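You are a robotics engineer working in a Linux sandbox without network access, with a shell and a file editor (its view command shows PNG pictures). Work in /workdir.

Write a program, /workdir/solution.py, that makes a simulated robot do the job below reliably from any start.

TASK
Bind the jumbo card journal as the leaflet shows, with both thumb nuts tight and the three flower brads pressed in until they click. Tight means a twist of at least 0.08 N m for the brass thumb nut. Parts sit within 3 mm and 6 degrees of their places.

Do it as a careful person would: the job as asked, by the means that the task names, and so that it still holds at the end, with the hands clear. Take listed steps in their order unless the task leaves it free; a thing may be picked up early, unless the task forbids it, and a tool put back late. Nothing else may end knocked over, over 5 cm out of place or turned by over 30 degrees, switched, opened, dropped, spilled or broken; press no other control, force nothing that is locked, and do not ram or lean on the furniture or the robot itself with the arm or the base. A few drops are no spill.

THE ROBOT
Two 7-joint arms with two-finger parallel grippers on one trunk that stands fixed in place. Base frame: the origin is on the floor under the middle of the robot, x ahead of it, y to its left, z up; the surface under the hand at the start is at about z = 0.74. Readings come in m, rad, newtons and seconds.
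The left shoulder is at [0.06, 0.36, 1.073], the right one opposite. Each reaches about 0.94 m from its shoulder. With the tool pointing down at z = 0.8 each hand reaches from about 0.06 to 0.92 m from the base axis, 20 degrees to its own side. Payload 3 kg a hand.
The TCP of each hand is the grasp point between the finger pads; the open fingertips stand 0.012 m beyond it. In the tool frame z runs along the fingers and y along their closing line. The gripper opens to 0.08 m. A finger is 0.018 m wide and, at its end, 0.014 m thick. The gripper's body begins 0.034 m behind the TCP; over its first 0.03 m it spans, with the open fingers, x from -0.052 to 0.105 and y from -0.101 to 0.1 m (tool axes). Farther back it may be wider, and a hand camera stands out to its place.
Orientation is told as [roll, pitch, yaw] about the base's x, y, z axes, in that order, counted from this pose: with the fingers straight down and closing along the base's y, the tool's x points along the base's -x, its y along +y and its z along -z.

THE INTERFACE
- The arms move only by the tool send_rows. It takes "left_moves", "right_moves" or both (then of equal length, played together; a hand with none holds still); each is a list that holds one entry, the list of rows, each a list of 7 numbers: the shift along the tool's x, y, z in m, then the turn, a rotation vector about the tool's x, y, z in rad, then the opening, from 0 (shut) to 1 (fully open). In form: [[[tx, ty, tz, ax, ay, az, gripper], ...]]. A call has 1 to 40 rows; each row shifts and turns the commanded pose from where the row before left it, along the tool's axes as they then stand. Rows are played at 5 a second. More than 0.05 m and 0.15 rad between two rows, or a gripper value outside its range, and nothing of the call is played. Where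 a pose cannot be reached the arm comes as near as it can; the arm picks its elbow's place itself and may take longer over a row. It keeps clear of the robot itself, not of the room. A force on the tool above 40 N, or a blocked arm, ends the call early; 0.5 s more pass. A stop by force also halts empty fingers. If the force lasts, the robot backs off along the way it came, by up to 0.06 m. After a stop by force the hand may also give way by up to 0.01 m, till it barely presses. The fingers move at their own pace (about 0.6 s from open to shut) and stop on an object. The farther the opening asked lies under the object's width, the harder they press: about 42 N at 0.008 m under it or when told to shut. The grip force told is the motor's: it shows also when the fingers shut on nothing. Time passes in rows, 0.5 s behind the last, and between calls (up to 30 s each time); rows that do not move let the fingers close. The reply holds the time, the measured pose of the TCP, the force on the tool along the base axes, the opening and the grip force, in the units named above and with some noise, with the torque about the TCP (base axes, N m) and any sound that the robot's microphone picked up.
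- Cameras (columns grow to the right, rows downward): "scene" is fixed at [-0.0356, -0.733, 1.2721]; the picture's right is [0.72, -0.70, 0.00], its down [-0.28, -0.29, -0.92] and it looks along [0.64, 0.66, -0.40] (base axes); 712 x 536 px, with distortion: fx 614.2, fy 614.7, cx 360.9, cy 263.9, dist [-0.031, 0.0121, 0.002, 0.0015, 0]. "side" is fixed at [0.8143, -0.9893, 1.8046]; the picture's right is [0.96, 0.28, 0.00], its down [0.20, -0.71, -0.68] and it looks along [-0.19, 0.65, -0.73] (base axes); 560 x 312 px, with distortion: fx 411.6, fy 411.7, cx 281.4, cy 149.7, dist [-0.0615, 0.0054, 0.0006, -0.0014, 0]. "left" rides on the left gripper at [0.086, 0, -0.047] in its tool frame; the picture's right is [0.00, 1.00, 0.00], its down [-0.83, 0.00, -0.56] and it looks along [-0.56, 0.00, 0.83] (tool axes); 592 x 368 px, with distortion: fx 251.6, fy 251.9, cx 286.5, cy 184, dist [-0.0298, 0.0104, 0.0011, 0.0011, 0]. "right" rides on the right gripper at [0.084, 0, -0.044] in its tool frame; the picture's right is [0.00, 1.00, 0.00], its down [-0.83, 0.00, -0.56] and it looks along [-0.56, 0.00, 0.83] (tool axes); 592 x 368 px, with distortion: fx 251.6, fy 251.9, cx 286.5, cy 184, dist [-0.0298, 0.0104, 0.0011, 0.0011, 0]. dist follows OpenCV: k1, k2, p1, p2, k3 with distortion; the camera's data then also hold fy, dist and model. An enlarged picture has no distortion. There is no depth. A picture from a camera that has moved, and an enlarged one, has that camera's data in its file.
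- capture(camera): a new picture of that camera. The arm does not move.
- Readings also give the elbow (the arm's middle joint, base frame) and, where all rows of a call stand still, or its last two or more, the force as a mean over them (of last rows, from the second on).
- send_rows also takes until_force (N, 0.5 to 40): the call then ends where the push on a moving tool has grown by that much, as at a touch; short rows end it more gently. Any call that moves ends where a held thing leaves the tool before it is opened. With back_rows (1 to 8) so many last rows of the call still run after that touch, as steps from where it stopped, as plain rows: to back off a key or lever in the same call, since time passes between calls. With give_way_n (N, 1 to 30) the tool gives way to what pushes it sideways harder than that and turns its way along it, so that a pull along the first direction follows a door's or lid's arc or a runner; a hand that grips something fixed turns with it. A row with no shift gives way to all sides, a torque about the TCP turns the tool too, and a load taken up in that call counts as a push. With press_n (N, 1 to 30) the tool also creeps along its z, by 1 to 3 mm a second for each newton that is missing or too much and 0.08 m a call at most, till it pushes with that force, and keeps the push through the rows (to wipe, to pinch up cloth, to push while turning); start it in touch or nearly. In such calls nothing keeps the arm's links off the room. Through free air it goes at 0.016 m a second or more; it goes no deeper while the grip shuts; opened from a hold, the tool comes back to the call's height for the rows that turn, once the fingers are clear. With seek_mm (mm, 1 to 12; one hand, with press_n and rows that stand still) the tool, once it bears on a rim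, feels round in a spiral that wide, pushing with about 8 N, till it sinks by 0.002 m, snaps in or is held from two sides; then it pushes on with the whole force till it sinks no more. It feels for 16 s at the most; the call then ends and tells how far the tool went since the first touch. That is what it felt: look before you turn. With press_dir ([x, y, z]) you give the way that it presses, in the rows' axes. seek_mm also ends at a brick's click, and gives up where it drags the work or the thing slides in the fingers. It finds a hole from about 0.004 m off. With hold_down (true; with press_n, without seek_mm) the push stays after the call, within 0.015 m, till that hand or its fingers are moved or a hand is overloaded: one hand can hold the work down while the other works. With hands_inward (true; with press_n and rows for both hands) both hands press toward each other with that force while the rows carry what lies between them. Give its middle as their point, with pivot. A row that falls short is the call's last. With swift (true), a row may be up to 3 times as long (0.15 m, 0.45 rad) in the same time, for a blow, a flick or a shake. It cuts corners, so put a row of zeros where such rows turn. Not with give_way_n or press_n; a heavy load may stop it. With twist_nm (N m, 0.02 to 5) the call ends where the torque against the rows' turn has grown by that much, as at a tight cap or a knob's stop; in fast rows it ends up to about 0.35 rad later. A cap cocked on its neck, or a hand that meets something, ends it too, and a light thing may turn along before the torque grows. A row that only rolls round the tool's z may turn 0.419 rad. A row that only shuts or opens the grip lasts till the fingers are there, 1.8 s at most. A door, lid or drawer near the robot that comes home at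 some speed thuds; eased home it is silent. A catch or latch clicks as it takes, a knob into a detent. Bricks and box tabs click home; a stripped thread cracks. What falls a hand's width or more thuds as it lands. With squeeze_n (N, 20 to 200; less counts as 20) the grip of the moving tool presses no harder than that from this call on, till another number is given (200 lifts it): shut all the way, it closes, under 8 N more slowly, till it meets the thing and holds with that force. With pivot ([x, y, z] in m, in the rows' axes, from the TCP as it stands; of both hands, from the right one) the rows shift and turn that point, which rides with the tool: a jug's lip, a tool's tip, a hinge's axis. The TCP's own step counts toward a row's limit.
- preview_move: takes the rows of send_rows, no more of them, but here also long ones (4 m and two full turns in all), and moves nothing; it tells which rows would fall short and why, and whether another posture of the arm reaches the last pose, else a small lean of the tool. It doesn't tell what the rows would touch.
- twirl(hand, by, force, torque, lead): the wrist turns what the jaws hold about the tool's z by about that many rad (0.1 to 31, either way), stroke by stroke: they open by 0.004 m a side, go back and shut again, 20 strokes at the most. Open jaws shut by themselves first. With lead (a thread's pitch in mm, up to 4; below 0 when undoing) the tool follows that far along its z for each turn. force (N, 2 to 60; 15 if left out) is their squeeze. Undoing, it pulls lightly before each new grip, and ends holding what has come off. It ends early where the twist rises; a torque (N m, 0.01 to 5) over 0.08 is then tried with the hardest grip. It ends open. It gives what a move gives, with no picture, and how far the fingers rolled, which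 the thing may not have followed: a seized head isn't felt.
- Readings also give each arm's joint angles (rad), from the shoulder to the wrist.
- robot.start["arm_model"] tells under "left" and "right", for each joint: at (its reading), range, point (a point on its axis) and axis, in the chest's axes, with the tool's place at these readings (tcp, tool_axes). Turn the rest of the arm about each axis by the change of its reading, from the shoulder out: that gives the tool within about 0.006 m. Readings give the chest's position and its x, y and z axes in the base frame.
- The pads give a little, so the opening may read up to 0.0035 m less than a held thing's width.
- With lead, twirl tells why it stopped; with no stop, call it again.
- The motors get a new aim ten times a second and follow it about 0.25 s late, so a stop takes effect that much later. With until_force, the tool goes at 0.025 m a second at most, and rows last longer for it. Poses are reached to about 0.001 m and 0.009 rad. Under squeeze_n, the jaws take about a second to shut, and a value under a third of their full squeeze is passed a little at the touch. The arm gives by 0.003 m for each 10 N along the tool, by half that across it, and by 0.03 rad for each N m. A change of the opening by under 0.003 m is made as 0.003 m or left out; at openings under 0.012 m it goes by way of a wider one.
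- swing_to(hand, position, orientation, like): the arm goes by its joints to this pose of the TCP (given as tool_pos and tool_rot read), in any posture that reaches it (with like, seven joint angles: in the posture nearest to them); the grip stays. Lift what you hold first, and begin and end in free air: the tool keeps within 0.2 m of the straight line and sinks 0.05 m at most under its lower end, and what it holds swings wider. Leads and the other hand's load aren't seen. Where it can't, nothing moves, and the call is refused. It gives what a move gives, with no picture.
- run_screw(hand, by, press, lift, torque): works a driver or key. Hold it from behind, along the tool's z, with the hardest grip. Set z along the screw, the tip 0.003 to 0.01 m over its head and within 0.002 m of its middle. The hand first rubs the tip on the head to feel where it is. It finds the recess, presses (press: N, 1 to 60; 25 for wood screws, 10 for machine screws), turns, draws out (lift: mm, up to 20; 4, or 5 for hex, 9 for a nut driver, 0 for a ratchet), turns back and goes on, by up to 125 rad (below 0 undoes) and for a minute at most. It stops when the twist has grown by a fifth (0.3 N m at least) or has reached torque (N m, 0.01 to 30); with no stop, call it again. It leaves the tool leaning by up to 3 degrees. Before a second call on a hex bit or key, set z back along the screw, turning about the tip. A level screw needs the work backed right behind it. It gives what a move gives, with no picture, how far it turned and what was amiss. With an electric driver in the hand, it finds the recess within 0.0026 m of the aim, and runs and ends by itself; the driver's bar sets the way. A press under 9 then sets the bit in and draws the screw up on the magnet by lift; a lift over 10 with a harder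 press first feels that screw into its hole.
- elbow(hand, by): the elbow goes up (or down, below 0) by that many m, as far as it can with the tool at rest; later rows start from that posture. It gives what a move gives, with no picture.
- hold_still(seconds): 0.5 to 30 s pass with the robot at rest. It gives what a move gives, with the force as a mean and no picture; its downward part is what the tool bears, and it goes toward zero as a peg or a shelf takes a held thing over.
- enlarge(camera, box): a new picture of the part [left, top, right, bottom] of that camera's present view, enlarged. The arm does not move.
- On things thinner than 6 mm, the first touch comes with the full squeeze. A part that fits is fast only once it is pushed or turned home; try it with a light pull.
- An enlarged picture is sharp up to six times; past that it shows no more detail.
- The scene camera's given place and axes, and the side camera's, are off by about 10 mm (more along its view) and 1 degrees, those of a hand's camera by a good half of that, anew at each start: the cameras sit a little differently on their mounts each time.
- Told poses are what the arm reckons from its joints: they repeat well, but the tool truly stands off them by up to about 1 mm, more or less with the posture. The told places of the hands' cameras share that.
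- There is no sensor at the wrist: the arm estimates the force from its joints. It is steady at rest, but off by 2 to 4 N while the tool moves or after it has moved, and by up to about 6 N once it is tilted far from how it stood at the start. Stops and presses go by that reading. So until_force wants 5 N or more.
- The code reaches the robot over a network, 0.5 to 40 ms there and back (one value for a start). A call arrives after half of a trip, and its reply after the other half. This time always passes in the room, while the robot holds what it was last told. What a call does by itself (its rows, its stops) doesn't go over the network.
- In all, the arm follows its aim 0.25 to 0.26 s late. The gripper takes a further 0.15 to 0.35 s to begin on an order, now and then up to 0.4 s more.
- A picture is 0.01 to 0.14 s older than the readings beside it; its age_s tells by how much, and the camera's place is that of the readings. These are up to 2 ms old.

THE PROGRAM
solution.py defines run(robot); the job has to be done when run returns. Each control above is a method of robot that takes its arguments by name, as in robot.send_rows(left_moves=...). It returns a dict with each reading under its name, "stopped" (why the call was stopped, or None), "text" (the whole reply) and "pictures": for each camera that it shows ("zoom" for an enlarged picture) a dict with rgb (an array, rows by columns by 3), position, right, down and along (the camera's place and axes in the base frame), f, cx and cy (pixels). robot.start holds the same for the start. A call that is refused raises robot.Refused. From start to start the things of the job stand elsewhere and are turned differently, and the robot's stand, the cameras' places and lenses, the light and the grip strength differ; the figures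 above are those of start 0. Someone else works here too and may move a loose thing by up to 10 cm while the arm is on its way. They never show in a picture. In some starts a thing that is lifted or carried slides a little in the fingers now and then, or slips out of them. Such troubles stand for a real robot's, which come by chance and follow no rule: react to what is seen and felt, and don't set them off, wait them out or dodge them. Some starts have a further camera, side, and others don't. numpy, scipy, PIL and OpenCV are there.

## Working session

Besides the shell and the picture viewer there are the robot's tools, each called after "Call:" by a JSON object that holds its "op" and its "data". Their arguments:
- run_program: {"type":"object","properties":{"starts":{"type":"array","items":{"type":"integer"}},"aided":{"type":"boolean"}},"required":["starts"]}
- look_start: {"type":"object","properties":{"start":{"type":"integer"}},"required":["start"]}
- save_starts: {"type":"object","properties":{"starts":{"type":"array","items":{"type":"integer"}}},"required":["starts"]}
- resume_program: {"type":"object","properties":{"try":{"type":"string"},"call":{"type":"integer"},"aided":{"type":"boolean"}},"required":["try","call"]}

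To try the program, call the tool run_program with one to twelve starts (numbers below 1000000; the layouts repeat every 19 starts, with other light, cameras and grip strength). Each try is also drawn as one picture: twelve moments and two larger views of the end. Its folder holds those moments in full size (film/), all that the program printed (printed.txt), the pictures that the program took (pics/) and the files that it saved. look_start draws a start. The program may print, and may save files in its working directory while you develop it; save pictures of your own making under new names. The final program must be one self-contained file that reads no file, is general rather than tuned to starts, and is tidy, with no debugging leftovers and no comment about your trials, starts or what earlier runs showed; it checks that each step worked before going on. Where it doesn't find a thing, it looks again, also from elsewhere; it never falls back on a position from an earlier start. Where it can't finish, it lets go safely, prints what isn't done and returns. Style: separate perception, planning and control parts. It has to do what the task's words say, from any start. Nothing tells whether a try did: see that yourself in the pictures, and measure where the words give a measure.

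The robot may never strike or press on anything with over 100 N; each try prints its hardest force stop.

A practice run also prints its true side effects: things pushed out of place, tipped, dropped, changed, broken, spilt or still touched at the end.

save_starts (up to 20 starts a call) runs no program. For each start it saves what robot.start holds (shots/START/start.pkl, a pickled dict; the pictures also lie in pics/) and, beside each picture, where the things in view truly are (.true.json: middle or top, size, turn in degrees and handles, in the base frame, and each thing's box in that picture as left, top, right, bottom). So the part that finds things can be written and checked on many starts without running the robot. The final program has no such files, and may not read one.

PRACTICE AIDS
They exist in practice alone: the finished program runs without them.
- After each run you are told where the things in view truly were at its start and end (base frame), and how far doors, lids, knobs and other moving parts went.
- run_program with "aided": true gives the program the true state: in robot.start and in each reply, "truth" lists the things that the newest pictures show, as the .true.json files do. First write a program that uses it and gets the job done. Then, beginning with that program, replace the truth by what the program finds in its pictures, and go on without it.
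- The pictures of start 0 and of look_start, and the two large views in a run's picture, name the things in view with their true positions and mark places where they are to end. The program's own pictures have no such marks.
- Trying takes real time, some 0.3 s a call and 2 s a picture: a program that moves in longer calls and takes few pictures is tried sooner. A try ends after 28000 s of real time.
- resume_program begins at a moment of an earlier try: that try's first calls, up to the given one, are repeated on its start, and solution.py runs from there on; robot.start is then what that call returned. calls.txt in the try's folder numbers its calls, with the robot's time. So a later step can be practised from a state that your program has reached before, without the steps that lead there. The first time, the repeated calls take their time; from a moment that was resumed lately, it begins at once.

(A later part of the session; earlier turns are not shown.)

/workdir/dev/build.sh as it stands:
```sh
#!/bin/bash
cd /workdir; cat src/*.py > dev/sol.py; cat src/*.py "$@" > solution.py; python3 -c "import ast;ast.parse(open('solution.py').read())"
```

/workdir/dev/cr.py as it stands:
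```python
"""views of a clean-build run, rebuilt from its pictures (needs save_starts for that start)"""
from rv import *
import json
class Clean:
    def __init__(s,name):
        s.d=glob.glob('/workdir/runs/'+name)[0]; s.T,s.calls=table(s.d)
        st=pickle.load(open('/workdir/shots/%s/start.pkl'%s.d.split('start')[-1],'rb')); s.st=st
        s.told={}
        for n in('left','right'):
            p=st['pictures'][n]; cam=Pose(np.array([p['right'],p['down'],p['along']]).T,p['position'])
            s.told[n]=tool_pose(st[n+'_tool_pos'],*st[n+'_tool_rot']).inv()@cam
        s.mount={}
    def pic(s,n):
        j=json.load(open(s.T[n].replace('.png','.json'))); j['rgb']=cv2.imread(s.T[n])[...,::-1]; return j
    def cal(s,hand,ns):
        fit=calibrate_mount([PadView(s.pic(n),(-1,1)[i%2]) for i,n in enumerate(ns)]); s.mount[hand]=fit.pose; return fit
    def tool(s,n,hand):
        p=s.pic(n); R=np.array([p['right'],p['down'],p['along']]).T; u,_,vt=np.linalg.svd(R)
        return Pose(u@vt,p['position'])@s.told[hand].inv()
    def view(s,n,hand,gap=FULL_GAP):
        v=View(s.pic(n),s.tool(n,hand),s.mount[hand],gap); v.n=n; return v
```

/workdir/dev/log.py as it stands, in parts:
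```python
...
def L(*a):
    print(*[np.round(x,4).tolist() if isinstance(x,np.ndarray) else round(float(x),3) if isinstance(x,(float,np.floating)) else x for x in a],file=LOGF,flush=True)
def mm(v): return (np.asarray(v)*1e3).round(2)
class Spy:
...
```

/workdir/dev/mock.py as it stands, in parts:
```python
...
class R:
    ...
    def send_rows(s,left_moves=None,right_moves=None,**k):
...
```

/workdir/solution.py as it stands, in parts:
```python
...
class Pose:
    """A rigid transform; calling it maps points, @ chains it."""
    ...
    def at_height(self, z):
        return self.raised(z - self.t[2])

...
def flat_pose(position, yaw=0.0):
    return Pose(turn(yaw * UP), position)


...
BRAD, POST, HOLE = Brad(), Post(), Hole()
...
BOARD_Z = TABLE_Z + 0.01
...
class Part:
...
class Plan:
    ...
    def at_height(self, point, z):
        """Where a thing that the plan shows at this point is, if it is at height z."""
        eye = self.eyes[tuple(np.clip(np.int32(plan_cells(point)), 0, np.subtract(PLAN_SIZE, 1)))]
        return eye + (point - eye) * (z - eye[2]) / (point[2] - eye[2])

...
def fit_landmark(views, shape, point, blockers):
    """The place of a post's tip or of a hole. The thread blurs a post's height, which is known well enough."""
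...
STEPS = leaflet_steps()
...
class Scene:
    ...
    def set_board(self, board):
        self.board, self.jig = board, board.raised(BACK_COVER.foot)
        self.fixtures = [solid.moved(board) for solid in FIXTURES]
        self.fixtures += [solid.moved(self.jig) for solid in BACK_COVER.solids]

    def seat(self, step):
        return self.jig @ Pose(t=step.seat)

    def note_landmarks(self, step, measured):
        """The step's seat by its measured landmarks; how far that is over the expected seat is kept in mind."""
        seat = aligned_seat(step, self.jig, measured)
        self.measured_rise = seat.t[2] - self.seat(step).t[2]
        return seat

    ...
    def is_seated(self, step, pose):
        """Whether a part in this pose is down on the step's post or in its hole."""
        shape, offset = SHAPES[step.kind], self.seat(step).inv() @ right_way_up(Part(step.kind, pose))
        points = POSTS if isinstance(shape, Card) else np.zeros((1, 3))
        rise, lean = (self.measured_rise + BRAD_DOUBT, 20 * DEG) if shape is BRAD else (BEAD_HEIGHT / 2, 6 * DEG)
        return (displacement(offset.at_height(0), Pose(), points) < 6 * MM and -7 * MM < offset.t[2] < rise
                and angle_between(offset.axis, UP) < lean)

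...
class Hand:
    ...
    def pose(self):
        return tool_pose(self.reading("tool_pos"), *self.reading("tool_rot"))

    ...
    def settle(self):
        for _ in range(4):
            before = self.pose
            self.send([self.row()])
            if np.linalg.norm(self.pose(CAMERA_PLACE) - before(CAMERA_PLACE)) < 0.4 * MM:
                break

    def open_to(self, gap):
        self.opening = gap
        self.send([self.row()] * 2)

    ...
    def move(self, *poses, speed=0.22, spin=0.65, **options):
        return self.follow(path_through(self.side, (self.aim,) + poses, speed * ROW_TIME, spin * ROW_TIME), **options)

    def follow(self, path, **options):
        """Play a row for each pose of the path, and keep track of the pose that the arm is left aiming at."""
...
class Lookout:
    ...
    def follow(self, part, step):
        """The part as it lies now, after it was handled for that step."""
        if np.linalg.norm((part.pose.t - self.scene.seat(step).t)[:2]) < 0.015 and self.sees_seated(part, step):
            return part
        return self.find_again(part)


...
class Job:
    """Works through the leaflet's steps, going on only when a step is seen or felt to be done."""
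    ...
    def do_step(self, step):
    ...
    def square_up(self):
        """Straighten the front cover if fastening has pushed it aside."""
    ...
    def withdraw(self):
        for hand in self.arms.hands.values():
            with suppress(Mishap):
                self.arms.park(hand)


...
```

```bash
cd /workdir && cat > /tmp/g.py <<'E'
from cr import *
r=Clean('032_start258')
print(r.cal('right',[16,17,22,23]).support, r.cal('left',[5,6,12,13]).support, r.mount['left'].t)
h=fit_landmark([r.view(n,'right') for n in(1177,1181,1184)],HOLE,np.array([0.624,-0.040,0.8058]),()); print('hole',h.pose.t*1e3,h.support)
open('/workdir/dev/t_rim.py','w').write('''

_M=%r
_HOLE=np.array(%r)
def run(robot):
    print('start:',robot.start.get('stopped'),robot.start.get('heard'))
    _R[0]=r=Spy(robot); job=Job(r); sc=job.scene
    try:
        for k,h in job.arms.hands.items(): h.mount=Pose(np.array(_M[k][0]),np.array(_M[k][1]))
        sc.set_board(flat_pose(np.array([0.665,-0.0293,BOARD_Z]),0.0))
        sc.fitted=[Part(s.kind,sc.seat(s)) for s in STEPS[:18]]
        st=STEPS[18]; seat=sc.note_landmarks(st,_HOLE[None]); L('rise',sc.measured_rise)
        h=job.arms.hands[-1]; h.opening=0.0; h.move(h.pose.at_height(0.857),speed=0.06); h.open_to(0.02); h.move(h.pose.at_height(0.85)); h.settle()
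        part=job.lookout.follow(Part('brad',seat),st); L('followed',part and mm(part.pose.t-seat.t),part and sc.is_seated(st,part.pose))
        job.do_step(st); job.do_step(STEPS[19])
        job.square_up(); job.withdraw(); print('done')
    except Exception: L('CRASH',traceback.format_exc()); print('CRASH')
    pickle.dump(_VIEWS,open('views.pkl','wb'))
'''%({k:(r.mount[n].R.tolist(),r.mount[n].t.tolist()) for k,n in((1,'left'),(-1,'right'))},h.pose.t.tolist()))
E
dev/py /tmp/g.py && dev/build.sh dev/log.py dev/spy.py dev/t_rim.py
```

```text
1.0 0.9994071 [ 0.08497711  0.00241231 -0.04560789]
hole [623.90677499 -39.80381821 805.31886675] 0.8608438
```

Call:
{"op": "resume_program", "data": {"try": "032_start258", "call": 1217, "aided": true}}

```text
start 258: the program ran to its end; ended at 1837 s after 185 calls; force stops 0; side effects: none; picture: runs/034_start258/film.png
truly, at the start (base frame, m): brown spacer bead middle [0.608, -0.12, 0.754], turned -80.0 degrees; brown spacer bead middle [0.454, -0.261, 0.744], turned -110.0 degrees; green fern page middle [0.593, 0.115, 0.755], turned -90.0 degrees; white spacer bead middle [0.803, -0.058, 0.754], turned 80.0 degrees; white spacer bead middle [0.474, 0.079, 0.744], turned 95.0 degrees; pink aster page middle [0.707, 0.338, 0.755], turned 172.0 degrees; brown spacer bead middle [0.825, -0.385, 0.744], turned 36.0 degrees; brown spacer bead middle [0.422, -0.135, 0.744], turned 86.0 degrees; yellow daisy page middle [0.498, 0.272, 0.754], turned 144.0 degrees; white spacer bead middle [0.754, -0.004, 0.754], turned 171.0 degrees; white spacer bead middle [0.518, 0.01, 0.754], turned -115.0 degrees; blue finch page middle [0.746, 0.172, 0.755], turned 177.0 degrees; brown spacer bead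 middle [0.579, 0.004, 0.754], turned 95.0 degrees; brown spacer bead middle [0.381, -0.246, 0.744], turned -74.0 degrees; front cover middle [0.737, -0.18, 0.764], turned -90.0 degrees; brass thumb nut middle [0.712, -0.359, 0.757], turned 93.0 degrees
truly, at the end (base frame, m): green fern page middle [0.665, -0.029, 0.767], turned -91.0 degrees; pink aster page middle [0.665, -0.029, 0.777], turned -90.0 degrees; yellow daisy page middle [0.664, -0.029, 0.787], turned -90.0 degrees; blue finch page middle [0.665, -0.029, 0.798], turned -90.0 degrees; front cover middle [0.666, -0.029, 0.809], turned -90.0 degrees; brass thumb nut middle [0.629, 0.013, 0.814], turned 85.0 degrees; brass thumb nut middle [0.701, 0.013, 0.814], turned -84.0 degrees; flower brad middle [0.625, -0.015, 0.806], turned 79.0 degrees; flower brad middle [0.625, -0.04, 0.806], turned 101.0 degrees; flower brad middle [0.625, -0.065, 0.806], turned 5.0 degrees
start: None None
done
```

```bash
cd /workdir; cut -c1-150 runs/034_start258/log.txt
```

```text
rise -0.0
  seat [-1.93, -0.12, 0.04] z 810.4 1.2 s-0.14/76 @7
  seat [0.04, 0.07, 0.07] z 810.4 1.3 s-0.11/228 @17
 found brad [0.623, -0.039, 0.813] 39.3 @27
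followed [-1.29, 1.12, 2.71] False
STEP 18 brad @27 t1659 w60.1
 try [0.623, -0.039, 0.813] 39.3 L stage [0, 0, -128] [0, 39, -43] c5.2 @27 t1659 w60.1
  below [0.33, -0.29, 0.02] s1.00/75 @33
  shut 14.5 [0.36, -0.02, 0.15]
  inhand [0.28, -0.08, 7.73] d [0.28, -0.08, 0.23] [-1.1, 0.1, -0.4] s0.98/56 @37
  lower True [-0.56, -0.65, 0.35] [0.6, -0.1, 2.1] gap 14.5
 found brad [0.439, -0.0, 0.749] 0.2 @51
 try [0.439, -0.0, 0.749] 0.2 R final [0, 0, 90] [0, 0, 45] c0.6 @51 t1697 w60.8
  mark [-0.9, 0.33, 0.31] s1.00/84 @63
  below [0.04, 0.03, 0.04] s0.99/75 @66
  shut 14.5 [0.1, 0.48, 0.34]
  inhand [0.55, -0.28, 7.87] d [0.55, -0.28, 0.37] [1.3, -1.8, 0.0] s0.87/52 @72
  inhand [-0.36, -0.1, 8.07] d [-0.91, 0.18, 0.2] [-1.9, -1.4, -0.0] s0.90/49 @74
  inhand [-0.52, -0.17, 8.23] d [-0.16, -0.07, 0.16] [0.1, 1.2, -0.0] s0.94/51 @76
  lower True [0.12, -0.15, 0.55] [-0.9, -0.3, 2.0] gap 14.5
  inhand [1.07, -0.25, 7.61] d [1.59, -0.07, -0.63] [0.7, 2.7, -0.0] s0.95/57 @78
  lower True [0.12, -0.15, 0.45] [-1.2, -0.3, 1.8] gap 14.5
  seat [0.17, -0.1, -0.89] z 810.2 0.5 s0.84/77 @82
  press [0.93, 0.26, 5.18] 9.3
   # 86 send_rows {'until_force': 26.0} {'heard': 'snap'}
  press [0.73, 0.46, 6.98] 12.5
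STEP 19 brad @87 t1745 w62.8
SURVEY @87 t1745 w62.8
 found brad [0.468, -0.356, 0.749] 0.3 @138
 try [0.468, -0.356, 0.749] 0.3 R final [0, 0, 45] [0, 0, 60] c0.3 @138 t1781 w63.4
  mark [0.04, -0.1, 0.04] s0.88/84 @149
  below [0.71, -0.62, -0.4] s0.97/77 @153
  shut 14.5 [0.66, -0.4, 0.13]
  inhand [-0.04, -0.16, 7.5] d [-0.04, -0.16, -0.0] [0.7, -0.2, -0.0] s0.87/45 @160
  inhand [0.62, -0.22, 7.26] d [0.66, -0.06, -0.24] [0.3, 0.2, -0.0] s0.92/46 @162
  lower True [0.04, -0.09, 0.2] [-3.2, -1.2, -0.3] gap 14.5
  inhand [0.59, -0.16, 7.27] d [-0.03, 0.06, 0.02] [-0.3, 0.1, 0.0] s0.91/46 @164
  lower True [0.14, -0.09, 0.3] [-3.3, -1.1, -0.5] gap 14.5
  seat [0.14, 0.03, -0.77] z 810.1 0.2 s0.84/76 @168
  press [0.73, 0.08, 5.12] 7.1
   # 172 send_rows {'until_force': 26.0} {'heard': 'snap'}
  press [0.83, -0.22, 6.82] 12.3
SQUARE @173 t1823 w65.5
  lying [0.1, 0.44, -0.1] 0.3 s0.78/450 @182
```

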